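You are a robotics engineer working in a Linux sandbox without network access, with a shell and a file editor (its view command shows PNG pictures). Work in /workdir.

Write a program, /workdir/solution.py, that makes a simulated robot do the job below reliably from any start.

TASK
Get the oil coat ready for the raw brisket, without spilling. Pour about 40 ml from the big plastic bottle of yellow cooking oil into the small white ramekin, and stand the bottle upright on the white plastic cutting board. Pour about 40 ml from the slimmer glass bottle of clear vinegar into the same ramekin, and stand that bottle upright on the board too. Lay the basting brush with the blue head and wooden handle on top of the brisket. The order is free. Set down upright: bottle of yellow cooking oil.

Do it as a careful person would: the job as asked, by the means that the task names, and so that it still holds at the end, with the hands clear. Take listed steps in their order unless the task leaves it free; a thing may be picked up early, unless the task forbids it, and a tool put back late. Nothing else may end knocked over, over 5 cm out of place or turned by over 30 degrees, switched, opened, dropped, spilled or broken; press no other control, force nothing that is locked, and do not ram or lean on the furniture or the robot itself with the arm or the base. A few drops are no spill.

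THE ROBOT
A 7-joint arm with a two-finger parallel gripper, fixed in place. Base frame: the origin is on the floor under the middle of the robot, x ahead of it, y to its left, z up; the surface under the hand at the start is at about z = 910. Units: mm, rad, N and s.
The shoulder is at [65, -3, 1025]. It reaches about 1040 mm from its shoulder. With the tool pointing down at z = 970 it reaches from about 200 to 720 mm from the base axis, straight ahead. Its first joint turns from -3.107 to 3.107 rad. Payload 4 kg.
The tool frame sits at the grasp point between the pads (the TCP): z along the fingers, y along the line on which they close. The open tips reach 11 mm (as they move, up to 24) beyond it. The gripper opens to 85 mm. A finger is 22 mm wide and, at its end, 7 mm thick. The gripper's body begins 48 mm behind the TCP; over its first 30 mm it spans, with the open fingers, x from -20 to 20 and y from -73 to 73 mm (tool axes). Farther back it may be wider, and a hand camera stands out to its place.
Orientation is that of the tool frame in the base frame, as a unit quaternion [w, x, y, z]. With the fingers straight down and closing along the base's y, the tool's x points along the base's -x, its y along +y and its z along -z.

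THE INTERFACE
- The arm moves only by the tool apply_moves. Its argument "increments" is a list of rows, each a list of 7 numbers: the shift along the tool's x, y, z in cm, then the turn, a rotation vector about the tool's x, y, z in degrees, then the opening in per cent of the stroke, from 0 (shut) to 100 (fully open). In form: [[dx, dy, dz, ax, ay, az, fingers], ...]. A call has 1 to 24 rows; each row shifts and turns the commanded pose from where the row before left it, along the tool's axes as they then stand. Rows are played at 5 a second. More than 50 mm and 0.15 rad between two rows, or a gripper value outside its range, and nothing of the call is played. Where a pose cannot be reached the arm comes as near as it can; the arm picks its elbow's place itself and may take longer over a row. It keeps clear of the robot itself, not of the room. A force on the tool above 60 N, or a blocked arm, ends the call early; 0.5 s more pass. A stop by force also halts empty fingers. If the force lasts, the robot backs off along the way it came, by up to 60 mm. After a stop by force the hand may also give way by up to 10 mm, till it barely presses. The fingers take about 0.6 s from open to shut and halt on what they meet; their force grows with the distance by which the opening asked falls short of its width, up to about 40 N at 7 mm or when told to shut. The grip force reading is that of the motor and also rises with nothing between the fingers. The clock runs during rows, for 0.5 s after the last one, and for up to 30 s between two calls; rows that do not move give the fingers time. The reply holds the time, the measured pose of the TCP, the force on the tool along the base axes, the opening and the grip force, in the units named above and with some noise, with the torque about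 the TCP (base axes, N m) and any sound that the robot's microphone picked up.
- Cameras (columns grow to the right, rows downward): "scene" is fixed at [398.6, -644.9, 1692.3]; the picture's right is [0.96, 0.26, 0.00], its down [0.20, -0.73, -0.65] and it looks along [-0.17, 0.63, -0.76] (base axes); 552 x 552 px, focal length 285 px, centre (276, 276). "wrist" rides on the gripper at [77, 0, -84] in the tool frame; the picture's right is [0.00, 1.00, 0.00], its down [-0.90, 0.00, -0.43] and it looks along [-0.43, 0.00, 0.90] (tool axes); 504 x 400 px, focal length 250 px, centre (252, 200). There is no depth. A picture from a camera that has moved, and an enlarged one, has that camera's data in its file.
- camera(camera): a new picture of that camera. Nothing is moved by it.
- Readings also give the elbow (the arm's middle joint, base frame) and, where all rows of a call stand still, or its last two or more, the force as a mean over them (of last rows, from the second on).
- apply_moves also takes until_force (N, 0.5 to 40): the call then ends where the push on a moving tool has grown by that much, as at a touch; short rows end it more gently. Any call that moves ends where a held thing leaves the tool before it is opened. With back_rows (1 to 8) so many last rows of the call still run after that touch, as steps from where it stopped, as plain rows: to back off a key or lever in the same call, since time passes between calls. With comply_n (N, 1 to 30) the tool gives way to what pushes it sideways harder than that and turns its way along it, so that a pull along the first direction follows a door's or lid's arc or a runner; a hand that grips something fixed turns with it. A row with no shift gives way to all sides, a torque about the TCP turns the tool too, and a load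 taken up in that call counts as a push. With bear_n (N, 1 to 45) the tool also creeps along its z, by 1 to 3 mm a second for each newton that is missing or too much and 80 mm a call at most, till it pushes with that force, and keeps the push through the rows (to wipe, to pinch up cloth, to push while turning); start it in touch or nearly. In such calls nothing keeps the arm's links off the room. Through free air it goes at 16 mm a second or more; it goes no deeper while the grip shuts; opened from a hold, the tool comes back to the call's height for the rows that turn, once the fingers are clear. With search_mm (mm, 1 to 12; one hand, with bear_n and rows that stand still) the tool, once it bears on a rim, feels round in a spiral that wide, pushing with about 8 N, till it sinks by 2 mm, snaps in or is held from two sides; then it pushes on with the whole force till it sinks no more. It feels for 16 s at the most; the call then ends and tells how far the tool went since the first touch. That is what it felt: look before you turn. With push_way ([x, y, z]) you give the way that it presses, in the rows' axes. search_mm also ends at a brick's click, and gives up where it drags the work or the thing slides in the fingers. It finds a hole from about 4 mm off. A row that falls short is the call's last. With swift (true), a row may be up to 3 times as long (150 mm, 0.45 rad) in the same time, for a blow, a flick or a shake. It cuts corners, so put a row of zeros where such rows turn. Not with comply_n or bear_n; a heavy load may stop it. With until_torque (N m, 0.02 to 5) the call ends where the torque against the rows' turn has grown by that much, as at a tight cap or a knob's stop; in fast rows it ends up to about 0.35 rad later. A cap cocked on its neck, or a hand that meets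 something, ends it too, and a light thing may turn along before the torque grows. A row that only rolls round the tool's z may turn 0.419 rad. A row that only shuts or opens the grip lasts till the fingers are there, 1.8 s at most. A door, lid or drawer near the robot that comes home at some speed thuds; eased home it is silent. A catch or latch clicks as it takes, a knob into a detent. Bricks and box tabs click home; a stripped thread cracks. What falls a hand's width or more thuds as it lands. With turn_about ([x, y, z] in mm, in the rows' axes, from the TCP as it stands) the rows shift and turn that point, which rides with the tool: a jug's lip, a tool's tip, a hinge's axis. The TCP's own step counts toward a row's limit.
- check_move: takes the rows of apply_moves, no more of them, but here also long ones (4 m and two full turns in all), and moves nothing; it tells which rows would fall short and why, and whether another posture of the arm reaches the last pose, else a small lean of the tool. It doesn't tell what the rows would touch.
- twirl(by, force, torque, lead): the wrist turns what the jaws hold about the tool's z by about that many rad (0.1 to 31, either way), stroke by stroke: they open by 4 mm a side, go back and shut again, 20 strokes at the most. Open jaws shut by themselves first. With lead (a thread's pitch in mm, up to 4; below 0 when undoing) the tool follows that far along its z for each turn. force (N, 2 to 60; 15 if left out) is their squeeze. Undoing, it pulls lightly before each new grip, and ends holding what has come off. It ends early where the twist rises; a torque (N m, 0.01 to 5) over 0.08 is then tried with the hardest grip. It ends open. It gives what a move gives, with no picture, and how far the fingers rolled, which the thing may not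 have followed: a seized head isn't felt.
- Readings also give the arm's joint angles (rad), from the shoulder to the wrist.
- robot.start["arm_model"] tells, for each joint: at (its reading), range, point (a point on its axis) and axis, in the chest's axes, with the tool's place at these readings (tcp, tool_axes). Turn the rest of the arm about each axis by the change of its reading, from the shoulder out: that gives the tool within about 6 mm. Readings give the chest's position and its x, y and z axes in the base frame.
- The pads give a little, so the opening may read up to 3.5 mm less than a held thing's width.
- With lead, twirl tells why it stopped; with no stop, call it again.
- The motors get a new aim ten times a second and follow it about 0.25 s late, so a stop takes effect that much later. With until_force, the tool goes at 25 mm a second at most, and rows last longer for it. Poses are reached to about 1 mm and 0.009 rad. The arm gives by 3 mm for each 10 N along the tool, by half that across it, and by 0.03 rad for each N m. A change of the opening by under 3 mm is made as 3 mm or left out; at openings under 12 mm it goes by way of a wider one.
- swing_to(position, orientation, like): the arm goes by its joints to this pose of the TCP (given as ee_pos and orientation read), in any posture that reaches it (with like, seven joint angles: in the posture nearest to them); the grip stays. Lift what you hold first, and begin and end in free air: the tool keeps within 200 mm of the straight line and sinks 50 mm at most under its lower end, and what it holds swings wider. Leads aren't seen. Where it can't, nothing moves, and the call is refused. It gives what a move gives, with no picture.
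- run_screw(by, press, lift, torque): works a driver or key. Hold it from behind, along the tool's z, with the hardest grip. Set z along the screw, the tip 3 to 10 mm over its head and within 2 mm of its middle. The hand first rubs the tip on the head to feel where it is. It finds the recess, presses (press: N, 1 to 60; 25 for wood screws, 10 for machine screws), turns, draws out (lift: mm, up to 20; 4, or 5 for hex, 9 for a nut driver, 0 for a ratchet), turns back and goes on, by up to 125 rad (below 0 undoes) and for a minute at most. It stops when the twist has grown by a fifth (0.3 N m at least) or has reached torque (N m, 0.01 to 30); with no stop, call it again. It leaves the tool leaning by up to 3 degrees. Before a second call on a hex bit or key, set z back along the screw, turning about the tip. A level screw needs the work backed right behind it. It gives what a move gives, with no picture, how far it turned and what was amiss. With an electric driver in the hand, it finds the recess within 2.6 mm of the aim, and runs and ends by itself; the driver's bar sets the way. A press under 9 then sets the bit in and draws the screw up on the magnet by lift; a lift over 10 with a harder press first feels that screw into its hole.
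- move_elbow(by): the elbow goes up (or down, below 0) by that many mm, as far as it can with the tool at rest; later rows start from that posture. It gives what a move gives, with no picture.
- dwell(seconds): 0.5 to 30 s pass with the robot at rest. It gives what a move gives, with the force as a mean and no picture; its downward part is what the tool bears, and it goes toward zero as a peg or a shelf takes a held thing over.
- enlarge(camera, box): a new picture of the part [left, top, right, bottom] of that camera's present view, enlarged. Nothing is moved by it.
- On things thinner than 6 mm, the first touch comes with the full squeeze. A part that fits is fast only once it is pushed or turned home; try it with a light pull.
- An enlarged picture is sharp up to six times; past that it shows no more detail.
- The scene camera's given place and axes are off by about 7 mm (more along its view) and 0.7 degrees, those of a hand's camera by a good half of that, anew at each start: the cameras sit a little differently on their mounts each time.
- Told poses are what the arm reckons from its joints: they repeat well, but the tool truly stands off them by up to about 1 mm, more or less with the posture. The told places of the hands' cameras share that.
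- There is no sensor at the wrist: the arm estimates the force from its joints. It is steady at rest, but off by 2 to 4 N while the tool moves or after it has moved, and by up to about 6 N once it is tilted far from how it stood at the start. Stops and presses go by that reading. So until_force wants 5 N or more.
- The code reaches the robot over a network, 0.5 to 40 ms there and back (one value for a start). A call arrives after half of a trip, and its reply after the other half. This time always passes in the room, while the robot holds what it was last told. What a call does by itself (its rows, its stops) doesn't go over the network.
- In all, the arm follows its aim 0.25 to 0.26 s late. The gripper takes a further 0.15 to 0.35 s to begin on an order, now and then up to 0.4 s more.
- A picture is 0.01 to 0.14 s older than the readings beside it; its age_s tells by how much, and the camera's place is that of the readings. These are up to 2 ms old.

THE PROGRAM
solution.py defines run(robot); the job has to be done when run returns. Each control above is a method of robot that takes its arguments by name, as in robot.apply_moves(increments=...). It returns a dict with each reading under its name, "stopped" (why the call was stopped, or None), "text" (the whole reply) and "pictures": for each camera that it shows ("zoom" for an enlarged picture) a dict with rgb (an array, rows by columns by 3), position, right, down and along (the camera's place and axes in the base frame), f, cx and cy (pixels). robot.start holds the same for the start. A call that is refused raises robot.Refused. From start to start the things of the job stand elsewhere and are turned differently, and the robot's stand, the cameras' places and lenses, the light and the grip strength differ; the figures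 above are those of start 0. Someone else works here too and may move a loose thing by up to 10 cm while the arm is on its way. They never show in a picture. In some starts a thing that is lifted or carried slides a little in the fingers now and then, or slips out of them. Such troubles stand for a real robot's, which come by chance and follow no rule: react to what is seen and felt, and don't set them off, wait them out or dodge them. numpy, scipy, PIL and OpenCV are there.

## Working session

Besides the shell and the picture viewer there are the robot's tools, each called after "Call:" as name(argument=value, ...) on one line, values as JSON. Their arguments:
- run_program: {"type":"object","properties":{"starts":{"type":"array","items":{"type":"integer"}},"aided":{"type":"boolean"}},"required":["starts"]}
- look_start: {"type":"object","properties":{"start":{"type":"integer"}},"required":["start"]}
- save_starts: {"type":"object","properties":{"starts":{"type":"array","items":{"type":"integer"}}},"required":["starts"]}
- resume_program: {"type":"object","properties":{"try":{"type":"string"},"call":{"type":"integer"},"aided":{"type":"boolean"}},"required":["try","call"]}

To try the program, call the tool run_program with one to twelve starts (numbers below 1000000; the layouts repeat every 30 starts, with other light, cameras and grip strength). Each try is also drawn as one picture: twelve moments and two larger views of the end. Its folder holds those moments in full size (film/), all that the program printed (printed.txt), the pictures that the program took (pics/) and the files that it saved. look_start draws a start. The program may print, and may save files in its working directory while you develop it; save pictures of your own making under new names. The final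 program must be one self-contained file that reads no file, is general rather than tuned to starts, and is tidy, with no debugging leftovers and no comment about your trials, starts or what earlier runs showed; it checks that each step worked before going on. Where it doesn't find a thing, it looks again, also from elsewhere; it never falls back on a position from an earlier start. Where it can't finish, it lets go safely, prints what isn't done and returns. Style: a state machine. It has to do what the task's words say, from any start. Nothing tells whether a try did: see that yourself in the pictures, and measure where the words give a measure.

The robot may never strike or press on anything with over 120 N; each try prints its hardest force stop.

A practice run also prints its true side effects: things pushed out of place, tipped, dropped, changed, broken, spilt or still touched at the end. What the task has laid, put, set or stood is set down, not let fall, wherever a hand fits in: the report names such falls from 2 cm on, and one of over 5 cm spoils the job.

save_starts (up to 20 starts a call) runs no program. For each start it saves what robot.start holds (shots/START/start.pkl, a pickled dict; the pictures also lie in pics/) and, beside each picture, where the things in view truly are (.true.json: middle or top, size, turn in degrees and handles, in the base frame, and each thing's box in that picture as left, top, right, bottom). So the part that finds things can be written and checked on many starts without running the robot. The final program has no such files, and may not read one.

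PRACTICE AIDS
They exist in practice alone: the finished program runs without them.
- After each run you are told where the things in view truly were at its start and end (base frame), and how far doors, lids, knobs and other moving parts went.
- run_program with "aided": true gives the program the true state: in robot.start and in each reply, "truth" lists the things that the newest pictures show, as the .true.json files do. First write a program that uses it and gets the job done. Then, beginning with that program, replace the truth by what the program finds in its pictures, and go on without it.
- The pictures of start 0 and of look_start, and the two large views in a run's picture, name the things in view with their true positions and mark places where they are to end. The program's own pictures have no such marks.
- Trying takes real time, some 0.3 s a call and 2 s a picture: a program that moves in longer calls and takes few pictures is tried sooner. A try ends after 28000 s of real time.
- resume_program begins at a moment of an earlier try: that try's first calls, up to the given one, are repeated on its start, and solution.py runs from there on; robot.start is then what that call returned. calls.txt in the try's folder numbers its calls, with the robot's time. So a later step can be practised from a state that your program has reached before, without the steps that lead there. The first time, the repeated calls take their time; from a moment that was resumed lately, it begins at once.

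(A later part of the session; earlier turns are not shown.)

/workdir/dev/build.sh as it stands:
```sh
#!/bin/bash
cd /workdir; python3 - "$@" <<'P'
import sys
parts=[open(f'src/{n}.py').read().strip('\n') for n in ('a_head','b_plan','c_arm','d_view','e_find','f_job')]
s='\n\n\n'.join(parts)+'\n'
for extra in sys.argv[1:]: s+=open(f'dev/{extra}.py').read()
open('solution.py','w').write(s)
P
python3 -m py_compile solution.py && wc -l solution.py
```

```bash
cd /workdir && cat src/e_find.py
```

```text
# ---------------------------------------------------------------- finding things

def hide_fingers(view):
    """Marks where the open gripper may stand in a wrist picture as not valid."""
    outline = np.array([(74, 20), (125, 20), (190, 90), (300, 140), (300, 300), (0, 300), (0, 135), (102, 135),
                        (100, 115), (74, 80)])
    for side in (-1, 1):
        cv2.fillPoly(view.valid, [(view.centre + outline * [side, 1] * view.f / 250).astype(np.int32)], 0)
    return view


def white_balance(views):
    """Channel gains that make the bright, colourless things (board, ramekin, paper) a light grey."""
    pixels = np.concatenate([view.rgb[::3, ::3][view.valid[::3, ::3] > 0] for view in views])
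    low = pixels.min(1)
    bright = pixels[(low > np.percentile(low, 96)) & (low > 0.75 * pixels.max(1))]
    return 200 / np.median(bright, axis=0)


def ramp(value, low, high):
    return np.clip((value - low) / (high - low), 0, 1)


def lightness(rgb):
    return rgb.min(-1) / 200


def white(rgb):
    return ramp(rgb.min(-1), 70, 130) * ramp(rgb.min(-1) / (rgb.max(-1) + 1), 0.72, 0.85)


def yellow(rgb):
    red, green, blue = np.moveaxis(rgb, -1, 0)
    return ramp(green - blue, 15, 95) * ramp(green / (red + 1), 0.78, 0.88)


def green(rgb):
    return ramp((rgb[..., 1] - np.maximum(rgb[..., 0], rgb[..., 2])) / (rgb[..., 1] + 20), 0.0, 0.18)


def blue(rgb):
    return ramp((rgb[..., 2] - np.maximum(rgb[..., 0], rgb[..., 1])) / (rgb[..., 2] + 30), 0.0, 0.25)


def wood(rgb):
    red, green, blue = np.moveaxis(rgb, -1, 0)
    return ramp(red - blue, 12, 50) * ramp(green / (red + 1), 0.6, 0.7) * ramp(green / (red + 1), 0.93, 0.87)


def meat(rgb):
    red, green, blue = np.moveaxis(rgb, -1, 0)
    return ramp(red - green, 8, 20) * ramp(red - green - 2.5 * (green - blue), -5, 5) * ramp(green / (red + 1), 0.25, 0.35)


def box(length, width, middle=0.0):
    return lambda u, v: (np.abs(u - middle) < length / 2) & (np.abs(v) < width / 2)


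def ring(inner, outer):
    return lambda u, v: (np.hypot(u, v) >= inner) & (np.hypot(u, v) < outer)


class Chart:
    """The counter seen from above, put together from several views. Arrays are indexed by x, then y."""

    def __init__(self, views, cell, corner=Room.CORNER[:2], size=np.multiply(Room.SHAPE[:2], Room.CELL)):
        self.views, self.cell, self.corner = views, cell, np.asarray(corner)
        self.shape = tuple(int(side / cell) for side in size)

    def mean(self, colour, height):
        """A colour score on a level plane, averaged over the views; what only few of them see counts less."""
        grid = np.array([[0, self.cell, self.corner[0]], [self.cell, 0, self.corner[1]], [0, 0, 1]])
        total = 0.0
        for view in self.views:
            layers = np.dstack([colour(view.rgb) * view.valid, view.valid]).astype(np.float32)
            total += cv2.warpPerspective(layers, view.homography(COUNTER + height) @ grid, self.shape[::-1],
                                         flags=cv2.INTER_LINEAR | cv2.WARP_INVERSE_MAP)
        return total[..., 0] / (total[..., 1] + 0.7)

    def places(self):
        return self.corner + self.cell * np.moveaxis(np.indices(self.shape), 0, -1)

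    def contrast(self, scores, inside, around, reach, yaw=0.0):
        """At each place, the mean score inside a pattern less that around it."""
        steps = np.arange(-(reach // self.cell), reach // self.cell + 1) * self.cell
        u, v, _ = np.moveaxis(np.stack(np.meshgrid(steps, steps, 0, indexing="ij"), -1)[:, :, 0] @ turn(2, yaw), -1, 0)
        plus = inside(u, v)
        minus = around(u, v) & ~plus
        return cv2.filter2D(scores, -1, plus / plus.sum() - minus / minus.sum(), borderType=cv2.BORDER_CONSTANT)

    def best(self, match, yaws=(0.0,)):
        """(x, y, yaw) where match(yaw) is highest, and that value."""
        peaks = []
        for yaw in yaws:
            scores = match(yaw)
            peaks.append((scores.max(), *(self.corner + self.cell * np.array(np.unravel_index(scores.argmax(), self.shape))), yaw))
        score, *pose = max(peaks)
        return np.array(pose), score


def rounded_box(x, y, yaw, length, width, corner, heights):
    """Points round a level box with rounded corners, at each of the heights."""
    angles = (np.arange(24) + 0.5) * np.pi / 12
    rim = np.sign(heading(angles)) * [length / 2 - corner, width / 2 - corner, 0] + corner * heading(angles)
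    return np.vstack([rim @ turn(2, yaw).T + [x, y, z] for z in heights])


def board_shape(x, y, yaw, bleed):
    return rounded_box(x, y, yaw, BOARD_SIZE[0] + 2 * bleed, BOARD_SIZE[1] + 2 * bleed, 15.0,
                       (COUNTER + 3, COUNTER + BOARD_THICKNESS - 1))


def ramekin_shape(x, y, z, bleed=0.0):
    return np.vstack([circle((x, y), radius + bleed, z + height, 60)
                      for radius, height in ((44.5, 43), (44, 45), (42.3, 46), (41, 1))])


def find_board(views):
    chart = Chart(views, 6.0)
    scores = chart.mean(white, BOARD_THICKNESS)
    return chart.best(lambda yaw: chart.contrast(scores, box(*BOARD_SIZE), box(*(BOARD_SIZE + 60)), 280, yaw),
                      np.radians(np.arange(0, 180, 3)))


def find_ramekin(views):
    chart = Chart(views, 3.0)
    scores = chart.mean(white, RAMEKIN_HEIGHT - 3)
    return chart.best(lambda _: chart.contrast(scores, ring(35, 44), ring(50, 64), 66))


def calibrate(views, board, ramekin):
    """Fits the wrist camera's mount to the outlines of the board and the ramekin, whose sizes and heights are known."""
    images = [lightness(view.rgb) for view in views]

    def model(params):
        for view in views:
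            view.set_mount(params[:6])
        shapes = board_shape(*params[6:9], params[11]), ramekin_shape(*params[9:11], COUNTER, params[12])
        return [(view, image, shape) for view, image in zip(views, images) for shape in shapes]

    spread = np.array([3, 3, 5, 0.005, 0.005, 0.005, 10, 10, 0.05, 10, 10, 1, 1])
    params, agree = fit_outlines(model, np.r_[np.zeros(6), board, ramekin[:2], 1.0, 1.0], spread, (18, 9, 5, 3), 0.1)
    model(params)
    return params[:6], params[6:9], params[9:11], agree


def find_bottle(views, bottle, board):
    """The foot of a standing bottle, by the ring on its neck and what lies under that; and how sure it is."""
    chart = Chart(views, 2.5)

    def match(base):
        if bottle is VINEGAR:
            neck = chart.mean(blue, base + bottle.ring_height)
            return 1.5 * np.minimum(chart.contrast(neck, ring(12, 17), ring(0, 9), 18),
                                    chart.contrast(neck, ring(12, 17), ring(20, 28), 30))
        return np.minimum(chart.contrast(chart.mean(green, base + bottle.ring_height + 4), ring(0, 15), ring(20, 30), 32),
                          chart.contrast(chart.mean(yellow, base + 22), ring(0, 42), ring(65, 85), 86))

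    scores = np.where(on_board(board, chart.places()), match(BOARD_THICKNESS), match(0.0))
    (x, y, _), score = chart.best(lambda _: scores)
    return np.array([x, y, COUNTER + BOARD_THICKNESS * on_board(board, np.array([x, y]))]), score


def find_faces(views, foot):
    """The turn of the square oil bottle, from the outline of the oil in it."""
    images = [yellow(view.rgb) for view in views]

    def model(params):
        x, y, yaw, width, depth = params
        points = rounded_box(x, y, yaw, width, width, 20.0, (foot[2] + 4, foot[2] + depth))
        return [(view, image, points) for view, image in zip(views, images)]

    fits = [fit_outlines(model, [*foot[:2], yaw, 92.0, 30.0], np.array([3, 3, 0.5, 4, 15]), (12, 6, 4), 0.1)
            for yaw in np.radians([0, 30, 60])]
    return max(fits, key=lambda fit: fit[1])[0][2]


def find_brush(chart, height, yaws):
    """(x, y, yaw) of the brush's middle, the yaw pointing to its head; and how sure it is."""
    head, handle = chart.mean(blue, height), chart.mean(wood, height)

    def match(yaw):
        blues = chart.contrast(head, box(54, 32, 74), box(82, 60, 74), 125, yaw)
        woods = chart.contrast(handle, box(150, 14, -29), box(174, 44, -29), 125, yaw)
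        return np.sqrt(np.maximum(blues, 0) * np.maximum(woods, 0))

    return chart.best(match, yaws)


def brush_lies_at(views, place, z):
    """Whether the brush's blue head and its handle show about a place on a raised surface."""
    chart = Chart(views, 2.0, place[:2] - 220, (440, 440))
    brush, score = find_brush(chart, z - COUNTER + 8, np.radians(np.arange(0, 360, 4)))
    return score > 0.2 and np.linalg.norm(brush[:2] - place[:2]) < 60


def find_brisket(views):
    """(x, y, yaw) of the middle and long axis of the brisket's top, and how sure it is."""
    chart = Chart(views, 5.0)
    scores = chart.mean(meat, 38.0)
    (x, y, _), score = chart.best(lambda _: chart.contrast(scores, ring(0, 85), ring(170, 220), 220))
    parts, _ = ndimage.label(ndimage.binary_opening(scores > 0.5 * score, iterations=3))
    places = chart.places()
    near = parts[np.hypot(places[..., 0] - x, places[..., 1] - y) < 40].max()
    if near == 0:
        return np.array([x, y, 0.0]), 0.0
    places = places[ndimage.binary_fill_holes(parts == near)]
    axis = np.linalg.eigh(np.cov(places.T))[1][:, 1]
    return np.array([*places.mean(0), np.arctan2(axis[1], axis[0])]), score


def sweep_heights(view, others):
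    """At half size, the height of what each pixel shows: that of the level plane on which other views agree best."""
    def features(view):
        tone, valid = (cv2.resize(image, None, fx=0.5, fy=0.5, interpolation=cv2.INTER_AREA)
                       for image in (np.log(view.rgb + 12), view.valid))
        return np.dstack([tone - 0.7 * cv2.GaussianBlur(tone, (0, 0), 3), valid])

    halve = np.array([[0.5, 0, -0.25], [0, 0.5, -0.25], [0, 0, 1]])
    above = view.position[2] - COUNTER
    heights = np.r_[-COUNTER, -600, -400, -250, -150, -90, -50, -22, above * (1 - 0.981 ** np.arange(52))]
    own, theirs = features(view), [features(other) for other in others]
    costs = []
    for height in heights:
        back = np.linalg.inv(halve @ view.homography(COUNTER + height))
        best = second = 1.0
        for other, image in zip(others, theirs):
            warped = cv2.warpPerspective(image, halve @ other.homography(COUNTER + height) @ back, own.shape[1::-1],
                                         flags=cv2.INTER_LINEAR | cv2.WARP_INVERSE_MAP)
            unlike = cv2.transform(cv2.absdiff(warped, own), np.array([[1, 1, 1, 30]]) / 3)
            unlike = cv2.GaussianBlur(np.minimum(unlike, 0.15), (0, 0), 1.4)
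            best, second = np.minimum(best, unlike), np.minimum(second, np.maximum(best, unlike))
        costs.append((best + second) / 2 + 0.004 * (abs(height) > 15))
    costs = np.array(costs)
    found, least = heights[costs.argmin(0)], costs.min(0)
    higher = np.where(heights[:, None, None] > np.maximum(found, 0) + 40, costs, 1).min(0)
    dark = cv2.resize(lightness(view.rgb), own.shape[1::-1], interpolation=cv2.INTER_AREA) < 0.4
    sure = (least < 0.13) & (own[..., 3] > 0.99) & (dark | (higher > least + 0.013))
    return np.where(sure, found, np.nan).astype(np.float32)


def map_clutter(views, things, board, shoulder):
    """The height of what stands on each cell of the counter, leaving out the things whose shapes are known."""
    chart = Chart(views, Room.CELL)
    grid = np.array([[0, Room.CELL, chart.corner[0]], [Room.CELL, 0, chart.corner[1]], [0, 0, 1]])
    halve = np.array([[0.5, 0, -0.25], [0, 0.5, -0.25], [0, 0, 1]])
    levels = (np.arange(38) + 0.5) * Room.CELL
    solid = np.zeros((len(levels), *chart.shape))
    for view in views:
        apart = np.array([np.linalg.norm(other.position - view.position) for other in views])
        heights = sweep_heights(view, [views[index] for index in np.argsort(apart) if apart[index] > 60][:6])
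        for tiers in things.values():
            points = np.vstack([circle((x, y), radius + 4, z, 12) for x, y, radius, top in tiers for z in (COUNTER, top)])
            if view.depth(points).min() > 15:
                cv2.fillConvexPoly(heights, cv2.convexHull((view.project(points) / 2).astype(np.int32)), np.nan)
        for votes, level in zip(solid, levels):
            seen = cv2.warpPerspective(heights, halve @ view.homography(COUNTER + level) @ grid, chart.shape[::-1],
                                       flags=cv2.INTER_NEAREST | cv2.WARP_INVERSE_MAP, borderValue=np.nan)
            votes += np.where(seen < level, -1, 1.5 * (seen < level + 45))
    places = chart.places()
    open_air = on_board(board, places) | (np.linalg.norm(places - shoulder[:2], axis=-1) < 260)
    for (x, y, radius, _), *_ in things.values():
        open_air |= np.linalg.norm(places - [x, y], axis=-1) < radius + 25
    solid += np.where(open_air, -1.0, 0.25)
    heights = Room.CELL * np.concatenate([0 * solid[:1], np.cumsum(solid, axis=0)]).argmax(0)
    return ndimage.median_filter(heights, 3)


def surface_height(views, place):
    """The height of a patterned surface about a place: that at which the views' pictures of it are most alike."""
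    patch = np.array([*place[:2], 0.0]) + np.stack(np.meshgrid(*[np.arange(-24.0, 25, 3)] * 2, 0), -1)[:, :, 0]
    images = [cv2.GaussianBlur(view.rgb.mean(2), (0, 0), 0.8) for view in views]
    heights, alike = COUNTER + np.arange(10.0, 90.0), []
    seeing = [(view, image) for view, image in zip(views, images) if all(
        np.isfinite(view.sample(image, view.project(patch + z * UP))).all() for z in heights[[0, -1]])]
    if len(seeing) < 2:
        return None
    for z in heights:
        looks = [view.sample(image, view.project(patch + z * UP)) for view, image in seeing]
        alike.append(np.corrcoef([(look - cv2.GaussianBlur(look, (0, 0), 3)).ravel() for look in looks]).mean())
    return heights[np.argmax(alike)]


# ---------------------------------------------------------------- close looks

def find_ring(view, bottle, centre, axes, normal, reach):
    """The middle of a bottle's ring on a plane through its expected place, or None. The axes have x up the bottle."""
    radius, width = bottle.ring_size
    outline = np.vstack([circle((0, 0), radius, side * width / 2, 24)[:, ::-1] for side in (-1, 1)])
    middle, scale = view.project(centre), view.f / view.depth(centre)
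    half = int(1.8 * radius * scale)
    inside = np.zeros((2 * half + 1, 2 * half + 1), np.uint8)
    corners = view.project(centre + outline @ axes.T) - middle + half
    cv2.fillConvexPoly(inside, cv2.convexHull(np.int32(16 * corners)), 1, shift=4)
    around = cv2.dilate(inside, None, iterations=int(4 * scale)) - inside
    scores = cv2.filter2D((green if bottle is OIL else blue)(view.rgb), -1, (1.0 * inside - around) / inside.sum(),
                          borderType=cv2.BORDER_CONSTANT)
    pixels = np.moveaxis(np.indices(scores.shape)[::-1], 0, -1) + 0.5
    scores[np.linalg.norm(pixels - middle, axis=-1) > reach * scale] = 0
    if scores.max() < 0.12:
        return None
    near = np.linalg.norm(pixels - pixels.reshape(-1, 2)[scores.argmax()], axis=-1) < 6 * scale
    weights = np.maximum(scores - 0.85 * scores.max(), 0) * near
    ray = view.rays(np.tensordot(weights, pixels) / weights.sum())
    return view.position + ray * ((centre - view.position) @ normal) / (ray @ normal)


def fit_ramekin(view, guess, reaches):
    """The middle of the ramekin's foot near a guess, and how well its outline shows."""
    image = np.log(view.rgb.min(2) + 10)
    return fit_outlines(lambda foot: [(view, image, ramekin_shape(*foot))], guess, np.array([8.0, 8.0, 2.0]), reaches, 0.15)


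def wall_profile(view, foot):
    """For heights on the ramekin's inner wall, how much lighter it gets upward, all along what is seen of it."""
    heights = np.arange(1.0, 33.0, 0.25)
    wall = foot + RAMEKIN_BORE * heading(np.radians(np.arange(0.0, 360.0, 1.5))) + heights[:, None, None] * UP
    sight = view.position - wall
    at_rim = wall + sight * ((foot[2] + RAMEKIN_HEIGHT - wall[..., 2]) / sight[..., 2])[..., None]
    tone = view.sample(np.log(view.rgb[..., 2] + 5), view.project(wall))
    tone[(np.linalg.norm((at_rim - foot)[..., :2], axis=-1) > RAMEKIN_BORE - 1) | (view.depth(wall) < 15)] = np.nan
    rise = np.ma.masked_invalid(tone[8:] - tone[:-8])
    profile = np.where(rise.count(1) >= 12, np.ma.median(rise, axis=1).filled(0), 0)
    return heights[4:-4], ndimage.gaussian_filter1d(profile, 1.5)


def read_volume(view, foot):
    """The ml in the ramekin, by the height at which the liquid, or else the floor, meets the lighter wall."""
    heights, profile = wall_profile(view, foot)
    weights = np.maximum(profile - 0.6 * profile.max(), 0) * (np.abs(heights - heights[profile.argmax()]) < 2)
    if profile.max() < 0.03:
        return None
    return ML_PER_MM * (np.average(heights, weights=weights) - RAMEKIN_FLOOR)
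```

```bash
cd /workdir && cat src/f_job.py
```

```text
# ---------------------------------------------------------------- the job

class State(Enum):
    SURVEY = auto()
    CHOOSE = auto()
    GRASP = auto()
    POUR = auto()
    STAND = auto()
    PICK_BRUSH = auto()
    LAY_BRUSH = auto()
    RECOVER = auto()
    FINISH = auto()


def survey_states(shoulder, round_number):
    """Hand states on two arcs from which the wrist camera overlooks the counter; each round stands a little aside."""
    aside = round_number % 3
    arcs = []
    for radius, z, pitch, azimuths, skew in ((350, 1390, 50, np.linspace(75, -90, 12), 40),
                                             (380, 1370, 60, np.linspace(-45, 45, 8), np.linspace(-30, 20, 8))):
        azimuths = azimuths - 5 * aside
        xy = shoulder[:2] + (radius + 10 * aside) * heading(np.radians(azimuths))[:, :2]
        arcs.append(np.column_stack(np.broadcast_arrays(*xy.T, z - 8 * aside, *np.radians(
            np.broadcast_arrays(azimuths + skew, pitch, 0)))))
    return np.vstack(arcs)


class Job:
    """The state machine. Each state does one step, checks it and names the next state; Trouble leads to RECOVER."""
    MOST_TROUBLES = 12
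    MOST_ATTEMPTS = 5

    def __init__(self, robot):
        self.robot = robot
        self.kin = Kinematics(robot.start)
        self.room = Room(self.kin)
        self.planner = Planner(self.kin, self.room)
        self.arm = Arm(robot, self.kin)
        self.mount, self.balance = np.zeros(6), np.ones(3)
        self.views, self.surveys, self.fresh, self.mapped = [], 0, False, False
        self.board = self.ramekin = self.brisket = self.brush = self.faces = None
        self.feet, self.poured, self.brush_laid = {}, {OIL: 0.0, VINEGAR: 0.0}, False
        self.plan, self.hold, self.brush_held = None, None, None
        self.troubles, self.attempts, self.in_doubt = 0, Counter(), False

    def run(self):
        steps = {State.SURVEY: self.survey, State.CHOOSE: self.choose, State.GRASP: self.grasp, State.POUR: self.pour,
                 State.STAND: self.stand, State.PICK_BRUSH: self.pick_brush, State.LAY_BRUSH: self.lay_brush,
                 State.RECOVER: self.recover}
        state = State.SURVEY
        while state is not State.FINISH:
            try:
                state = steps[state]()
            except (Trouble, self.robot.Refused) as trouble:
                print(f"{state.name}: {trouble}")
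                self.troubles, self.in_doubt = self.troubles + 1, True
                if isinstance(trouble, Lost):
                    self.hold = self.brush_held = None
                state = State.RECOVER if self.troubles < 2 * self.MOST_TROUBLES else State.FINISH
        self.finish()

    # ------------------------------------------------------------ helpers

    def look(self):
        return View(self.robot.camera(camera="wrist")["pictures"]["wrist"], self.mount, self.balance)

    def swing(self, joints, spheres):
        route = self.planner.swing_route(self.arm.joints, joints, spheres)
        if route is None:
            raise Trouble("no free way for the arm")
        for posture in route[1:]:
            self.arm.swing(posture)

    def move(self, *states, **options):
        return self.arm.glide(np.vstack([self.arm.state(), *states]), **options)

    def place_bottle(self, bottle, foot):
        self.feet[bottle] = foot
        self.room.set_thing(bottle.name, foot, bottle.tiers)

    def place_ramekin(self, foot):
        self.ramekin = foot
        self.room.set_thing("ramekin", foot, [(RAMEKIN_RADIUS, RAMEKIN_HEIGHT)])

    def support(self, place):
        return COUNTER + BOARD_THICKNESS * on_board(self.board, place[:2])

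    def needs_pour(self, bottle):
        return self.poured[bottle] < DOSE_ML - 7

    def stands_on_board(self, bottle):
        return bottle in self.feet and on_board(self.board, self.feet[bottle][:2], bottle.tiers[0][0] - 10)

    def open_work(self):
        work = [f"pour the {bottle.name}" for bottle in (OIL, VINEGAR) if self.needs_pour(bottle)]
        work += [f"stand the {bottle.name} on the board" for bottle in (OIL, VINEGAR) if not self.stands_on_board(bottle)]
        return work + ["lay the brush on the brisket"] * (not self.brush_laid)

    # ------------------------------------------------------------ looking round and choosing

    def survey(self):
        """Looks over the counter and finds the things anew."""
        if not self.surveys:
            self.arm.shift(max(0, COUNTER + 352 - self.arm.tcp[2]) * UP, step=30)
            near = np.linalg.norm(Chart([], Room.CELL).places() - self.kin.shoulder[:2], axis=-1) < 200
            self.room.set_clutter(np.where(near, 0.0, 330.0))
        states = survey_states(self.kin.shoulder, self.surveys)
        self.surveys += 1
        self.swing(self.kin.inverse(*poses_of(states[:1]), 1)[0], hand_spheres(STROKE))
        pictures = [self.look().picture]
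        for leg in zip(states, states[1:]):
            self.arm.glide(np.array(leg), step=36)
            pictures.append(self.look().picture)
        self.balance = white_balance([hide_fingers(View(picture)) for picture in pictures])
        self.views = [hide_fingers(View(picture, self.mount, self.balance)) for picture in pictures]
        self.find_things()
        self.fresh, self.mapped, self.in_doubt = True, False, False
        return State.CHOOSE

    def find_things(self):
        views = self.views
        (board, board_score), (ramekin, ramekin_score) = find_board(views), find_ramekin(views)
        if board_score < 0.35 or ramekin_score < 0.25:
            raise Trouble("the board or the ramekin is not in sight")
        self.mount, self.board, ramekin, agree = calibrate(views, board, ramekin)
        if agree < 0.5:
            raise Trouble("the outlines of the board and the ramekin are not clear")
        self.feet, self.room.things = {}, {}
        self.place_ramekin(np.array([*ramekin, COUNTER]))
        for bottle in (OIL, VINEGAR):
            foot, score = find_bottle(views, bottle, self.board)
            if score > 0.22:
                self.place_bottle(bottle, foot)
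        if OIL in self.feet:
            self.faces = find_faces(views, self.feet[OIL])
        brisket, score = find_brisket(views)
        top = surface_height(views, brisket) if score > 0.4 else None
        self.brisket = None if top is None else (brisket, top)
        self.brush_laid = top is not None and brush_lies_at(views, brisket, top)
        brush, score = find_brush(Chart(views, 3.0), 10.0, np.radians(np.arange(0, 360, 5)))
        self.brush = brush if score > 0.25 else None

    def choose(self):
        """Picks the next step that has room: the oil, the vinegar, then the brush."""
        if self.fresh and not self.open_work():
            return State.FINISH
        if not self.mapped:
            self.room.set_clutter(map_clutter(self.views, self.room.things, self.board, self.kin.shoulder))
            self.mapped = True
        pouring = [bottle for bottle in (OIL, VINEGAR) if self.needs_pour(bottle)]
        choices = [(bottle, True) for bottle in pouring[:1]]
        choices += [(bottle, False) for bottle in (VINEGAR, OIL) if not self.stands_on_board(bottle)]
        choices += [(bottle, True) for bottle in pouring[1:]]
        if len(self.feet) == 2 or self.troubles > 1:
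            for bottle, to_pour in choices:
                if bottle in self.feet and self.attempts[bottle] < self.MOST_ATTEMPTS:
                    azimuth = self.planner.grip(bottle, self.feet[bottle], self.faces if bottle is OIL else None,
                                                self.ramekin if to_pour else None)
                    if azimuth is not None:
                        self.plan = bottle, azimuth, to_pour
                        return State.GRASP
            if not (self.brush_laid or self.brush is None or self.brisket is None
                    or self.attempts["brush"] >= self.MOST_ATTEMPTS):
                return State.PICK_BRUSH
        if not self.fresh:
            return State.SURVEY
        self.attempts["look again"] += 1
        if self.attempts["look again"] > 3:
            return State.FINISH
        raise Trouble("something is not in sight or cannot be got at")

    # ------------------------------------------------------------ the bottles

    def sight_bottle(self, bottle, foot, from_above):
        """The foot of a standing bottle as the wrist camera sees it now, which must be about where it was."""
        centre, upright = foot + bottle.ring_height * UP, hand_axes(self.arm.state()[3])
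        ring = find_ring(hide_fingers(self.look()) if from_above else self.look(), bottle, centre, upright,
                         UP if from_above else upright[:, 2], 30.0)
        if ring is None or np.linalg.norm(ring - centre) > 14:
            raise Trouble(f"the {bottle.name} does not stand where it was expected")
        return np.array([*ring[:2], foot[2]])

    def ring_in_hand(self, view, bottle, expected):
        tcp, axes = self.arm.tcp, self.arm.axes
        ring = find_ring(view, bottle, tcp + axes @ expected, axes, axes[:, 2], 25.0)
        if ring is None:
            raise Trouble(f"the {bottle.name}'s neck is not where it should be in the hand")
        return axes.T @ (ring - tcp)

    def check_hold(self, view):
        """Follows the held bottle by its ring, and objects when it has slid or leans too far."""
        hold = self.hold
        if self.arm.gap < hold.bottle.grip_width - 8:
            raise Trouble(f"the {hold.bottle.name} has slid in the fingers")
        hold.ring = self.ring_in_hand(view, hold.bottle, hold.ring + hold.bias) - hold.bias
        if hold.axis()[0] < np.cos(np.radians(16)):
            raise Trouble(f"the {hold.bottle.name} leans in the fingers")

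    def grasp(self):
        """Comes to a bottle from the side, looking at each stage, grips it and lifts it."""
        (bottle, azimuth, to_pour), arm = self.plan, self.arm
        self.attempts[bottle] += 1
        self.fresh, foot = False, self.feet[bottle]
        if bottle is OIL:
            azimuth -= np.clip(wrap(azimuth - self.faces, np.pi / 2), -0.045, 0.045)
        self.swing(self.planner.side_joints(self.planner.approach(bottle, foot, azimuth)[0])[0], hand_spheres(STROKE))
        for stage in (1, 2, 3):
            foot = self.sight_bottle(bottle, foot, from_above=stage == 1)
            self.move(self.planner.approach(bottle, foot, azimuth)[stage], step=18)
        self.place_bottle(bottle, foot)
        if bottle.come_down:
            arm.shift(-(bottle.come_down + 3) * UP, step=3, until_force=6)
        arm.fingers(0)
        if abs(arm.gap - bottle.grip_width) > 5:
            raise Trouble(f"the fingers did not close well on the {bottle.name}")
        lever = np.array([foot[2] + bottle.ring_height - arm.tcp[2], 0, 0])
        ring = self.ring_in_hand(self.look(), bottle, lever)
        self.hold = Hold(bottle, lever, ring - lever)
        arm.shift(Planner.LIFT * UP, step=8)
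        self.check_hold(self.look())
        return State.POUR if to_pour else State.STAND

    def sight_ramekin(self, view, reaches, most_shift):
        foot, agree = fit_ramekin(view, self.ramekin, reaches)
        if agree < 0.6 or np.linalg.norm((foot - self.ramekin)[:2]) > most_shift:
            raise Trouble("the ramekin is not where it was expected")
        return foot

    def pour(self):
        """Brings the bottle over the ramekin, aims by the wrist camera, pours the dose and tips the bottle back."""
        bottle = self.hold.bottle
        pour, route = self.planner.pour_route(self.arm.state(), self.planner.pours(self.hold, self.ramekin))
        if pour is None:
            raise Trouble(f"no room to pour the {bottle.name}")
        self.arm.glide(route)
        try:
            for tilts in ([bottle.ready_tilt, bottle.dry_tilt - 8], [bottle.dry_tilt]):
                view = self.look()
                self.check_hold(view)
                pour.target = np.array([*self.sight_ramekin(view, (14, 7, 3, 2), 15)[:2], COUNTER])
                self.place_ramekin(pour.target)
                self.move(pour.states(np.linspace(tilts[0], tilts[-1], len(tilts) ** 2)), step=15)
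            self.dose(pour)
        except Lost:
            raise
        except Trouble:
            self.tip_back(pour)
            raise
        self.tip_back(pour)
        return State.STAND

    def tip_back(self, pour):
        tilt = np.degrees(np.arccos(self.arm.aim[1][2, 0]))
        self.move(pour.states(np.linspace(tilt, pour.hold.bottle.ready_tilt, 5)), pour.entry(), step=20)

    def dose(self, pour):
        """Tips on in small steps while watching the level rise, stops short of the dose, and tops up if need be."""
        arm, bottle = self.arm, pour.hold.bottle

        def gauge():
            view = self.look()
            volume = read_volume(view, self.sight_ramekin(view, (4, 2), 8))
            if volume is None:
                raise Trouble("the level in the ramekin cannot be read")
            self.check_hold(view)
            return volume

        def tip(tilt):
            arm.play(zip(*poses_of(pour.states(tilt))))

        tilt = bottle.dry_tilt
        before = gauge() - self.poured[bottle]
        while self.needs_pour(bottle):
            record = [(arm.time, self.poured[bottle])]
            while True:
                tip(tilt)
                poured = self.poured[bottle] = gauge() - before
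                record.append((arm.time, poured))
                since, earlier = record[-min(3, len(record))]
                flow = max(0.0, (poured - earlier) / (arm.time - since))
                if poured + 1.3 * flow >= DOSE_ML - 1:
                    break
                if flow < 1.5 + (DOSE_ML - poured) / 12:
                    tilt += bottle.tilt_steps[int(poured - record[0][1] > 2.5)]
                if tilt > bottle.last_tilt:
                    raise Trouble(f"no more {bottle.name} comes")
            tip(tilt - 7)
            arm.rest(2.5)
            self.poured[bottle] = gauge() - before
            tilt -= 1
        print(f"poured {self.poured[bottle]:.0f} ml of {bottle.name}")

    def spots(self, bottle):
        """(cost, foot) of free places on the board; best near its ends and away from the brush."""
        spots, reach = [], BOARD_SIZE / 2 - bottle.tiers[0][0] - 30
        for along, across in product((-1, -0.5, 0, 0.5, 1), (-1, 0, 1)):
            place = self.board[:2] + turn(2, self.board[2])[:2, :2] @ (reach * [along, across])
            cost = 0.8 * (1 - abs(along)) + 0.2 * abs(across)
            if self.brush is not None and not self.brush_laid:
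                cost += max(0, 260 - np.linalg.norm(place - self.brush[:2])) / 40
            spots.append((cost, np.array([*place, COUNTER + BOARD_THICKNESS])))
        return spots

    def stand(self):
        """Carries the bottle to the board (or else back), sets it down by touch, lets go and sees that it stands."""
        arm, hold, bottle = self.arm, self.hold, self.hold.bottle
        for spots in (self.spots(bottle), [(0.0, self.feet[bottle])]):
            foot, route = self.planner.stand_route(arm.state(), hold, spots)
            if route is not None:
                break
        else:
            raise Trouble(f"no room to stand the {bottle.name}")
        arm.glide(route)
        with suppress(Trouble):
            self.check_hold(self.look())
        azimuth, lean = route[-1, 3], np.clip(hold.axis()[1], -0.25, 0.25)
        self.move([*route[-1, :5], -lean])
        height = arm.tcp[2] + hold.point(0) @ hold.axis() - foot[2]
        if not (arm.shift(-max(0, height - 10) * UP, step=5, until_force=5) or arm.shift(-40 * UP, step=1.7, until_force=5)):
            raise Trouble(f"the {bottle.name} did not touch down")
        self.hold = None
        arm.fingers(100)
        self.place_bottle(bottle, foot)
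        self.move(*self.planner.approach(bottle, foot, azimuth)[3::-1], step=15)
        self.place_bottle(bottle, self.sight_bottle(bottle, foot, from_above=True))
        if bottle is OIL:
            self.faces = azimuth
        return State.SURVEY if self.in_doubt else State.CHOOSE

    # ------------------------------------------------------------ the brush

    def brush_spheres(self):
        """Spheres round the hand and the brush that it holds."""
        (tcp, axes), brush, support = self.brush_held
        points = [*brush[:2], support + 6] + np.linspace(-0.5, 0.5, 7)[:, None] * BRUSH_LENGTH * heading(brush[2])
        return np.vstack([hand_spheres(20.0), np.column_stack([(points - tcp) @ axes, np.full(7, 22.0)])])

    def pick_brush(self):
        """Looks at the brush from just above, pinches its handle and lifts it."""
        arm, brush = self.arm, self.brush
        self.attempts["brush"] += 1
        self.fresh, support = False, self.support(brush)
        grip = self.planner.brush_grip(brush, support, self.board)
        if grip is None:
            raise Trouble("no room to take the brush")
        arm.opening = 100.0
        self.swing(self.planner.top_joints(*grip)[0], hand_spheres(STROKE))
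        chart = Chart([hide_fingers(self.look())], 1.0, brush[:2] - 160, (320, 320))
        seen, score = find_brush(chart, support - COUNTER + 9, brush[2] + np.radians(np.arange(-12, 12.5, 1)))
        if score < 0.15 or np.linalg.norm(seen[:2] - brush[:2]) > 15:
            raise Trouble("the brush does not lie where it was expected")
        spin = turn(2, seen[2] - brush[2])
        tcp, axes = [*seen[:2], 0] + spin @ (grip[0] - [*brush[:2], 0]), spin @ grip[1]
        arm.opening = 42.0
        arm.line(tcp - 0.6 * Planner.HOVER * axes[:, 2], axes)
        arm.line(tcp - 12 * axes[:, 2], axes, step=15)
        arm.shift(16 * axes[:, 2], step=1.5, until_force=5)
        arm.line(arm.tcp + 2.5 * UP, axes)
        arm.fingers(0)
        if not 7 < arm.gap < 24:
            raise Trouble("the fingers did not close on the brush's handle")
        self.brush_held = arm.aim, seen, support
        arm.shift(15 * UP, step=8)
        arm.line(tcp - Planner.HOVER * axes[:, 2], axes)
        if arm.gap < 7:
            raise Lost("the brush did not come along")
        return State.LAY_BRUSH

    def lay_brush(self):
        """Brings the brush over the brisket, lowers it to just above the meat and lets go."""
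        arm, (brisket, top) = self.arm, self.brisket
        lay = self.planner.brush_lay(*self.brush_held, brisket, top + 4, arm.joints)
        if lay is None:
            raise Trouble("no room to lay the brush down")
        tcp, axes = lay
        self.swing(self.planner.top_joints(tcp, axes)[0], self.brush_spheres())
        view = self.look()
        if arm.gap < 7:
            raise Lost("the brush has left the fingers")
        arm.line(tcp - 15 * axes[:, 2], axes)
        arm.shift(15 * axes[:, 2], step=1.5, until_force=5)
        self.brush_held = None
        arm.fingers(45)
        arm.shift(10 * UP)
        arm.line(tcp - Planner.HOVER * axes[:, 2], axes)
        arm.fingers(100)
        self.brush_laid = True
        return State.SURVEY

    # ------------------------------------------------------------ when something goes wrong

    def back_out(self):
        """Draws the open hand up and back from whatever is between the fingers, as far as there is room."""
        arm, spheres = self.arm, hand_spheres(STROKE)
        for shift in (36 * UP, -Planner.BACK_OFF * arm.axes[:, 2], 80 * UP):
            tcp, axes = arm.aim
            shares = np.linspace(0, 1, 9)
            joints = self.kin.inverse(tcp + shares[:, None] * shift, np.array([axes] * 9), np.sign(arm.joints[5]))
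            gaps = self.room.clearance(joints, spheres[spheres[:, 2] < -50])
            free = np.logical_and.accumulate(gaps >= min(gaps[0] - 1, 10))
            if free[1]:
                arm.shift(shares[free][-1] * shift, step=12)

    def recover(self):
        """Puts down what is held, clears the hand and looks again."""
        if self.troubles < self.MOST_TROUBLES:
            if self.hold is not None:
                return State.STAND
            if self.brush_held is not None:
                return State.LAY_BRUSH
        self.let_go()
        return State.SURVEY if self.troubles < self.MOST_TROUBLES else State.FINISH

    def let_go(self):
        """Lowers a held thing onto whatever is below, opens the fingers and backs out."""
        if self.hold is not None:
            self.move(raised(self.arm.state() * [1, 1, 1, 1, 0, 0], 0))
        if self.hold is not None or self.brush_held is not None:
            while self.arm.tcp[2] > COUNTER + 25 and not self.arm.shift(-60 * UP, step=3, until_force=5):
                pass
        self.hold = self.brush_held = None
        self.arm.fingers(100)
        self.back_out()

    def finish(self):
        work = self.open_work()
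        print("Not done: " + "; ".join(work) if work else "The job is done.")


def run(robot):
    Job(robot).run()
```

```bash
cd /workdir && dev/build.sh log
```

```text
1512 solution.py
```

Call:
run_program(starts=[3,13], aided=true)

```text
start 3: the program ran to its end; ended at 1249 s after 705 calls; force stops 0; side effects: none; picture: runs/018_start3/film.png
truly, at the start (base frame, mm): bottle of cooking oil middle [576.0, 161.0, 1053.0], turned 60.0 degrees; rub bowl middle [461.0, 22.0, 933.0], turned 118.0 degrees; meat board top [500.0, 490.0, 921.0], turned 90.0 degrees; bottle of vinegar middle [490.0, 263.0, 1026.0], turned 90.0 degrees; basting brush middle [650.0, 300.0, 916.0], turned 90.0 degrees; raw beef brisket middle [635.0, -221.0, 932.0]; plastic board middle [500.0, 490.0, 915.0], turned 90.0 degrees
truly, at the end (base frame, mm): bottle of cooking oil middle [504.0, 587.0, 1064.0], turned -11.0 degrees; rub bowl middle [461.0, 22.0, 933.0], turned 118.0 degrees; meat board top [500.0, 490.0, 921.0], turned 90.0 degrees; bottle of vinegar middle [436.0, 426.0, 1037.0], turned 98.0 degrees; basting brush middle [637.0, -224.0, 958.0], turned -22.0 degrees; raw beef brisket middle [635.0, -221.0, 932.0]
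truly, parts that move: salt dial turns from -90 (shut) to 120 (open) degrees: 0 at the start, 0 to 0 on the way, 0 at the end; kitchen scale tare button slides from 0 (shut) to 2 (open) mm: -0 at the start, -0 to -0 on the way, -0 at the end; dial turns from 0 (shut) to 355 (open) degrees: 0 at the start, 0 to 0 on the way, 0 at the end; head of the pepper mill turns from 0 (shut) to 3600 (open) degrees: -0 at the start, -0 to -0 on the way, -0 at the end
POUR: the ramekin is not where it was expected
POUR: the ramekin is not where it was expected
POUR: the ramekin is not where it was expected
STAND: the oil does not stand where it was expected
GRASP: the oil does not stand where it was expected
GRASP: the oil does not stand where it was expected
POUR: the ramekin is not where it was expected
POUR: the ramekin is not where it was expected
POUR: the ramekin is not where it was expected
POUR: the ramekin is not where it was expected
CHOOSE: something is not in sight or cannot be got at
CHOOSE: something is not in sight or cannot be got at
Not done: pour the oil; pour the vinegar

start 13: the program ran to its end; ended at 1249 s after 712 calls; force stops 0; side effects: none; picture: runs/018_start13/film.png
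truly, at the start (base frame, mm): bottle of cooking oil middle [576.0, 261.0, 1053.0], turned 60.0 degrees; rub bowl middle [447.0, 127.0, 933.0], turned -173.0 degrees; meat board top [500.0, 590.0, 921.0], turned 90.0 degrees; bottle of vinegar middle [446.0, 314.0, 1026.0], turned 15.0 degrees; basting brush middle [650.0, 400.0, 916.0], turned 90.0 degrees; raw beef brisket middle [635.0, -121.0, 932.0]; salt dial middle [649.0, 59.0, 1066.0], turned to 0.0 degrees (shut -90.0, open 120.0); salt canister middle [650.0, 60.0, 989.0], turned 90.0 degrees; grey baking sheet middle [617.0, -128.0, 919.0], turned 89.0 degrees; green oil cap middle [567.0, 132.0, 916.0], turned 90.0 degrees
truly, at the end (base frame, mm): bottle of cooking oil middle [548.0, 632.0, 1064.0], turned -5.0 degrees; rub bowl middle [447.0, 127.0, 933.0], turned -173.0 degrees; meat board top [500.0, 590.0, 921.0], turned 90.0 degrees; bottle of vinegar middle [437.0, 654.0, 1037.0], turned 15.0 degrees; basting brush middle [637.0, -127.0, 958.0], turned -19.0 degrees; raw beef brisket middle [635.0, -121.0, 932.0]
truly, parts that move: salt dial turns from -90 (shut) to 120 (open) degrees: 0 at the start, 0 to 0 on the way, 0 at the end; kitchen scale tare button slides from 0 (shut) to 2 (open) mm: -0 at the start, -0 to -0 on the way, -0 at the end; dial turns from 0 (shut) to 355 (open) degrees: 0 at the start, 0 to 0 on the way, 0 at the end; head of the pepper mill turns from 0 (shut) to 3600 (open) degrees: -0 at the start, -0 to -0 on the way, -0 at the end; utensil drawer slides from 0 (shut) to 385 (open) mm: 0 at the start, 0 to 0 on the way, 0 at the end
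POUR: the ramekin is not where it was expected
POUR: the oil's neck is not where it should be in the hand
GRASP: the oil does not stand where it was expected
POUR: the oil's neck is not where it should be in the hand
STAND: the oil does not stand where it was expected
GRASP: the oil does not stand where it was expected
GRASP: the vinegar has slid in the fingers
POUR: the ramekin is not where it was expected
POUR: the ramekin is not where it was expected
POUR: the ramekin is not where it was expected
CHOOSE: something is not in sight or cannot be got at
CHOOSE: something is not in sight or cannot be got at
Not done: pour the oil; pour the vinegar
```

```bash
cd /workdir && head -150 runs/018_start3/log.txt | cut -c1-260
```

```text
== survey 0.0 cpu 1
   swing [0.73, -0.05, 0.0, 1.0, -0.7, 1.86, 0.95] off 0.02 t 5.5
   find_board [500.  480.    1.6] 0.76 cpu 0.8
   find_ramekin [461.  15.   0.] 0.81 cpu 0.7
   mount [-1.8 -1.  -5.6] [-0.   0.3  1.8] 0.88
   find_bottle [575.  157.5 910. ] 0.6 cpu 1.7
   find_bottle [490. 260. 910.] 0.47 cpu 1.0
   find_brisket [ 635.9 -226.3    2.8] 0.92 cpu 0.2
   find_brush [ 711.9 -148.3    6.2] 0.1 cpu 1.2
   find_brush [650.  297.    1.6] 0.55 cpu 3.7
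   errors ('board', array([ 0.4, -0.9])) ('ramekin', array([-0.5, -1.5])) ('oil', array([-1. , -3.5])) ('vinegar', array([ 0., -3.])) ('brush', array([ 0., -3.])) brisket (array([ 635.9, -226.3,    2.8]), np.float64(953.0)) laid False cpu 12.0
== choose 40.4 cpu 13
   pour az [65.  0.] 1 112.0 gap [31.3] legs 2 cpu 0.2
   grip oil 60.0 pour cpu 0.8
== grasp 40.4 cpu 31
   swing [-0.55, 0.31, 0.0, 1.9, 1.61, -1.62, -0.92] off 0.03 t 81.0
   ring [ 0.  -0.1  0. ] vs truth [ 0.   0.7 -3.5]
   ring [-1.5  0.9 -0. ] vs truth [ 0.   1.6 -3.5]
   ring [-1.  -0.7  0. ] vs truth [ 0.   0.8 -3.5]
   touch [ 575.3  157.4 1120.6] [-1.2  2.  -2.1]
   fingers 0 gap 83.2 tcp [ 575.1  156.9 1120.5] t 91.5
   hold ring [64.9  0.1  0. ] bias [-1.3 -0.6  0. ] gap 83.2 mid [-67.1  -0.1  -0. ] true (array([-67.1,  -1.3,   4.3]), 0)
== pour 92.9 cpu 31
   pour az [65.  0.] 1 112.0 gap [31.3] legs 2 cpu 0.2
   hold ring [62.6 -4.   0. ] bias [-1.3 -0.6  0. ] gap 82.3 mid [-69.1   4.4  -0. ] true (array([-70.1,   2.3,   2. ]), 61)
   ramekin [0. 0. 0.] 0.0 vs truth [-0.5 -1.5]
!! pour Trouble('the ramekin is not where it was expected') 100.0
== recover 100.0 cpu 32
== stand 100.0 cpu 32
   stand [500.6 595.1 921. ] 65.0 legs 2 cpu 0.4
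   hold ring [62.9 -4.5  0. ] bias [-1.3 -0.6  0. ] gap 81.9 mid [-68.8   4.9  -0. ] true (array([-68.7,   1.6,   1. ]), 3)
   touch [ 498.5  595.2 1134.5] [-0.1  2.6 -4.4]
   fingers 100 gap 85.3 tcp [ 498.   595.5 1135.3] t 113.8
   TRUTH bottle of cooking oil [ 500.  596. 1093.] -> [ 493.  595. 1064.] tilt 0 at 117.8
   ring [ 0.  -5.4 -6.7] vs truth [ 0.   1.5 -3.4]
== survey 117.8 cpu 33
   swing [0.67, -0.04, 0.0, 1.03, -0.68, 1.83, 0.96] off 0.0 t 125.8
   find_board [500.  486.    1.6] 0.65 cpu 1.0
   find_ramekin [461.  18.   0.] 0.85 cpu 0.7
   mount [-1.9 -1.3 -5.6] [0.1 0.3 2.2] 0.88
   find_bottle [490.  587.5 921. ] 0.48 cpu 1.6
   find_bottle [490. 260. 910.] 0.46 cpu 0.9
   find_brisket [ 635.5 -226.3    2.8] 0.92 cpu 0.1
   find_brush [ 711.5 -148.3    6.2] 0.1 cpu 0.7
   find_brush [650.  297.    1.6] 0.63 cpu 3.5
   errors ('board', array([ 0.2, -0.7])) ('ramekin', array([-0.4, -1.4])) ('oil', array([-3. , -7.5])) ('vinegar', array([ 0., -3.])) ('brush', array([ 0., -3.])) brisket (array([ 635.5, -226.3,    2.8]), np.float64(953.0)) laid False cpu 10.8
== choose 160.7 cpu 44
   pour az [-60.   0.] -1 112.0 gap [31.3] legs 2 cpu 6.5
   grip oil 65.0 pour cpu 7.3
== grasp 160.7 cpu 69
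   swing [0.73, 0.21, 0.0, 2.01, 0.59, -0.74, -0.46] off 0.05 t 198.5
   ring [0.  1.  5.3] vs truth [ 0.   1.6 -2.8]
   ring [-1.5 -0.1  0. ] vs truth [ 0.   1.5 -2.8]
   ring [-1.2 -0.1  0. ] vs truth [ 0.   1.4 -2.8]
   fingers 0 gap 83.2 tcp [ 493.3  591.8 1131.2] t 208.5
   hold ring [64.8  0.2 -0. ] bias [-1.3 -0.3 -0. ] gap 83.2 mid [-67.2  -0.2   0. ] true (array([-66.9,  -1.5,   3.5]), 0)
== pour 209.9 cpu 70
   pour az [-60.   0.] -1 112.0 gap [31.3] legs 2 cpu 3.0
   hold ring [64.3  0.7 -0. ] bias [-1.3 -0.3 -0. ] gap 83.2 mid [-67.7  -0.8   0. ] true (array([-67.2,  -0.7,   4.2]), 64)
   ramekin [0. 0. 0.] 0.0 vs truth [-0.4 -1.4]
!! pour Trouble('the ramekin is not where it was expected') 225.1
== recover 225.1 cpu 73
== stand 225.1 cpu 73
   stand [500.4 595.3 921. ] 10.0 legs 2 cpu 1.1
   hold ring [64.4  2.2 -0. ] bias [-1.3 -0.3 -0. ] gap 82.7 mid [-67.5  -2.3   0. ] true (array([-68.2,  -1.4,   3.4]), 1)
   touch [ 501.4  594.9 1132.8] [-1.   1.  -5.7]
   fingers 100 gap 85.3 tcp [ 501.6  594.1 1133.7] t 240.9
   TRUTH bottle of cooking oil [ 504.  597. 1095.] -> [ 507.  592. 1064.] tilt 0 at 244.8
   ring [0.  5.6 2.4] vs truth [ 0.   1.2 -3.5]
== survey 244.8 cpu 75
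   swing [0.84, 0.5, 0.39, 1.32, -1.48, -1.15, 0.85] off 0.02 t 247.8
   swing [0.6, -0.04, 0.0, 1.05, -0.67, 1.79, 0.96] off 0.03 t 256.9
   find_board [500.  486.    1.6] 0.67 cpu 1.0
   find_ramekin [461.  18.   0.] 0.85 cpu 0.9
   mount [-1.8 -1.7 -5.5] [0.5 0.3 1.9] 0.88
   find_bottle [502.5 585.  921. ] 0.45 cpu 1.5
   find_bottle [490. 260. 910.] 0.45 cpu 0.7
   find_brisket [ 635.2 -226.9    2.8] 0.91 cpu 0.2
   find_brush [ 711.2 -148.9    6.2] 0.1 cpu 0.9
   find_brush [650.  297.    1.6] 0.64 cpu 3.5
   errors ('board', array([ 0.3, -1.2])) ('ramekin', array([-0.4, -1.6])) ('oil', array([-4.5, -7. ])) ('vinegar', array([ 0., -3.])) ('brush', array([ 0., -3.])) brisket (array([ 635.2, -226.9,    2.8]), np.float64(953.0)) laid False cpu 10.3
== choose 291.7 cpu 86
   pour az [-60.   0.] -1 112.0 gap [31.3] legs 3 cpu 0.4
   grip oil 10.0 pour cpu 1.1
== grasp 291.7 cpu 103
   swing [1.49, 0.59, 0.0, 1.4, -1.47, -1.35, 1.14] off 0.01 t 328.5
   ring [ 0.  -4.7  2.7] vs truth [ 0.   1.5 -2.9]
   ring [-0.9 -0.2 -0. ] vs truth [ 0.   1.2 -2.9]
   ring [-0.4  0.   0. ] vs truth [ 0.   1.3 -2.9]
   fingers 0 gap 83.2 tcp [ 504.1  590.7 1131.2] t 338.4
   hold ring [64.9  0.2  0. ] bias [-0.4  0.6  0. ] gap 83.2 mid [-67.1  -0.2  -0. ] true (array([-67.6,  -1.1,   3.4]), 0)
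== pour 339.8 cpu 104
   pour az [-60.   0.] -1 112.0 gap [31.3] legs 2 cpu 0.8
   hold ring [62.3  3.   0. ] bias [-0.4  0.6  0. ] gap 81.9 mid [-69.6  -3.4  -0. ] true (array([-70.1,  -2.9,   5. ]), 61)
   ramekin [0. 0. 0.] 0.0 vs truth [-0.4 -1.6]
!! pour Trouble('the ramekin is not where it was expected') 351.3
== recover 351.3 cpu 105
== stand 351.3 cpu 105
   stand [500.6 594.8 921. ] -10.0 legs 3 cpu 0.4
   hold ring [59.9  6.2  0. ] bias [-0.4  0.6  0. ] gap 81.9 mid [-71.4  -7.4  -0. ] true (array([-70.2,  -3.8,   5.4]), 4)
   touch [ 500.9  595.1 1135. ] [-1.6  0.7 -4.1]
   fingers 100 gap 85.3 tcp [ 501.   594.6 1135.9] t 366.3
   TRUTH bottle of cooking oil [ 507.  597. 1093.] -> [ 504.  587. 1064.] tilt 0 at 370.3
   ring None vs truth None
!! stand Trouble('the oil does not stand where it was expected') 370.3
== recover 370.3 cpu 105
   fingers 100 gap 85.3 tcp [ 406.4  611.2 1246.1] t 371.5
== survey 374.6 cpu 105
   swing [0.73, -0.05, 0.0, 1.0, -0.7, 1.86, 0.95] off 0.11 t 387.1
   find_board [500.  486.    1.6] 0.68 cpu 1.2
   find_ramekin [461.  18.   0.] 0.84 cpu 0.9
   mount [-1.9 -2.7 -6.2] [1.  0.2 2. ] 0.88
   find_bottle [502.5 577.5 921. ] 0.46 cpu 1.7
   find_bottle [490.  262.5 910. ] 0.47 cpu 0.9
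   find_brisket [ 636.3 -226.2    2.8] 0.91 cpu 0.2
   find_brush [ 712.3 -148.2    6.2] 0.1 cpu 1.1
   find_brush [650.  297.    1.6] 0.64 cpu 3.7
   errors ('board', array([ 0.7, -0.3])) ('ramekin', array([ 0.2, -1.3])) ('oil', array([-1.5, -9.5])) ('vinegar', array([ 0. , -0.5])) ('brush', array([ 0., -3.])) brisket (array([ 636.3, -226.2,    2.8]), np.float64(952.0)) laid False cpu 12.2
== choose 422.0 cpu 118
   pour az [-60.   0.] -1 112.0 gap [31.3] legs 2 cpu 0.3
   grip oil -10.0 pour cpu 0.9
== grasp 422.0 cpu 136
   swing [1.5, 0.94, 0.0, 0.72, -1.58, -1.68, 1.48] off 0.05 t 461.2
   ring None vs truth None
!! grasp Trouble('the oil does not stand where it was expected') 461.2
== recover 461.2 cpu 136
   fingers 100 gap 85.3 tcp [ 409.   594.4 1246.7] t 462.4
== survey 466.8 cpu 136
   swing [0.67, -0.04, 0.0, 1.03, -0.68, 1.83, 0.96] off 0.04 t 479.1
   find_board [500.  486.    1.6] 0.68 cpu 1.0
   find_ramekin [461.  18.   0.] 0.85 cpu 0.9
   mount [-1.5 -2.3 -5.8] [0.9 0.2 1.8] 0.89
   find_bottle [500.  577.5 921. ] 0.47 cpu 1.6
   find_bottle [490. 260. 910.] 0.45 cpu 0.9
   find_brisket [ 636.1 -227.1    2.8] 0.91 cpu 0.2
   find_brush [ 712.1 -149.1    6.2] 0.1 cpu 1.0
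   find_brush [650.  297.    1.6] 0.64 cpu 3.3
   errors ('board', array([ 0.7, -1.1])) ('ramekin', array([-0.1, -1.6])) ('oil', array([-4. , -9.5])) ('vinegar', array([ 0., -3.])) ('brush', array([ 0., -3.])) brisket (array([ 636.1, -227.1,    2.8]), np.float64(952.0)) laid False cpu 11.2
== choose 513.6 cpu 147
   pour az [-60.   0.] -1 112.0 gap [31.3] legs 2 cpu 0.1
   grip oil -10.0 pour cpu 0.6
== grasp 513.6 cpu 161
   swing [1.51, 0.93, 0.0, 0.73, -1.58, -1.68, 1.48] off 0.04 t 548.5
   ring None vs truth None
!! grasp Trouble('the oil does not stand where it was expected') 548.5
== recover 548.5 cpu 162
   fingers 100 gap 85.3 tcp [ 406.6  594.1 1246.8] t 549.7
== survey 554.1 cpu 162
   swing [0.6, -0.04, 0.0, 1.05, -0.67, 1.79, 0.96] off 0.05 t 565.2
   find_board [500.  486.    1.6] 0.68 cpu 0.9
```

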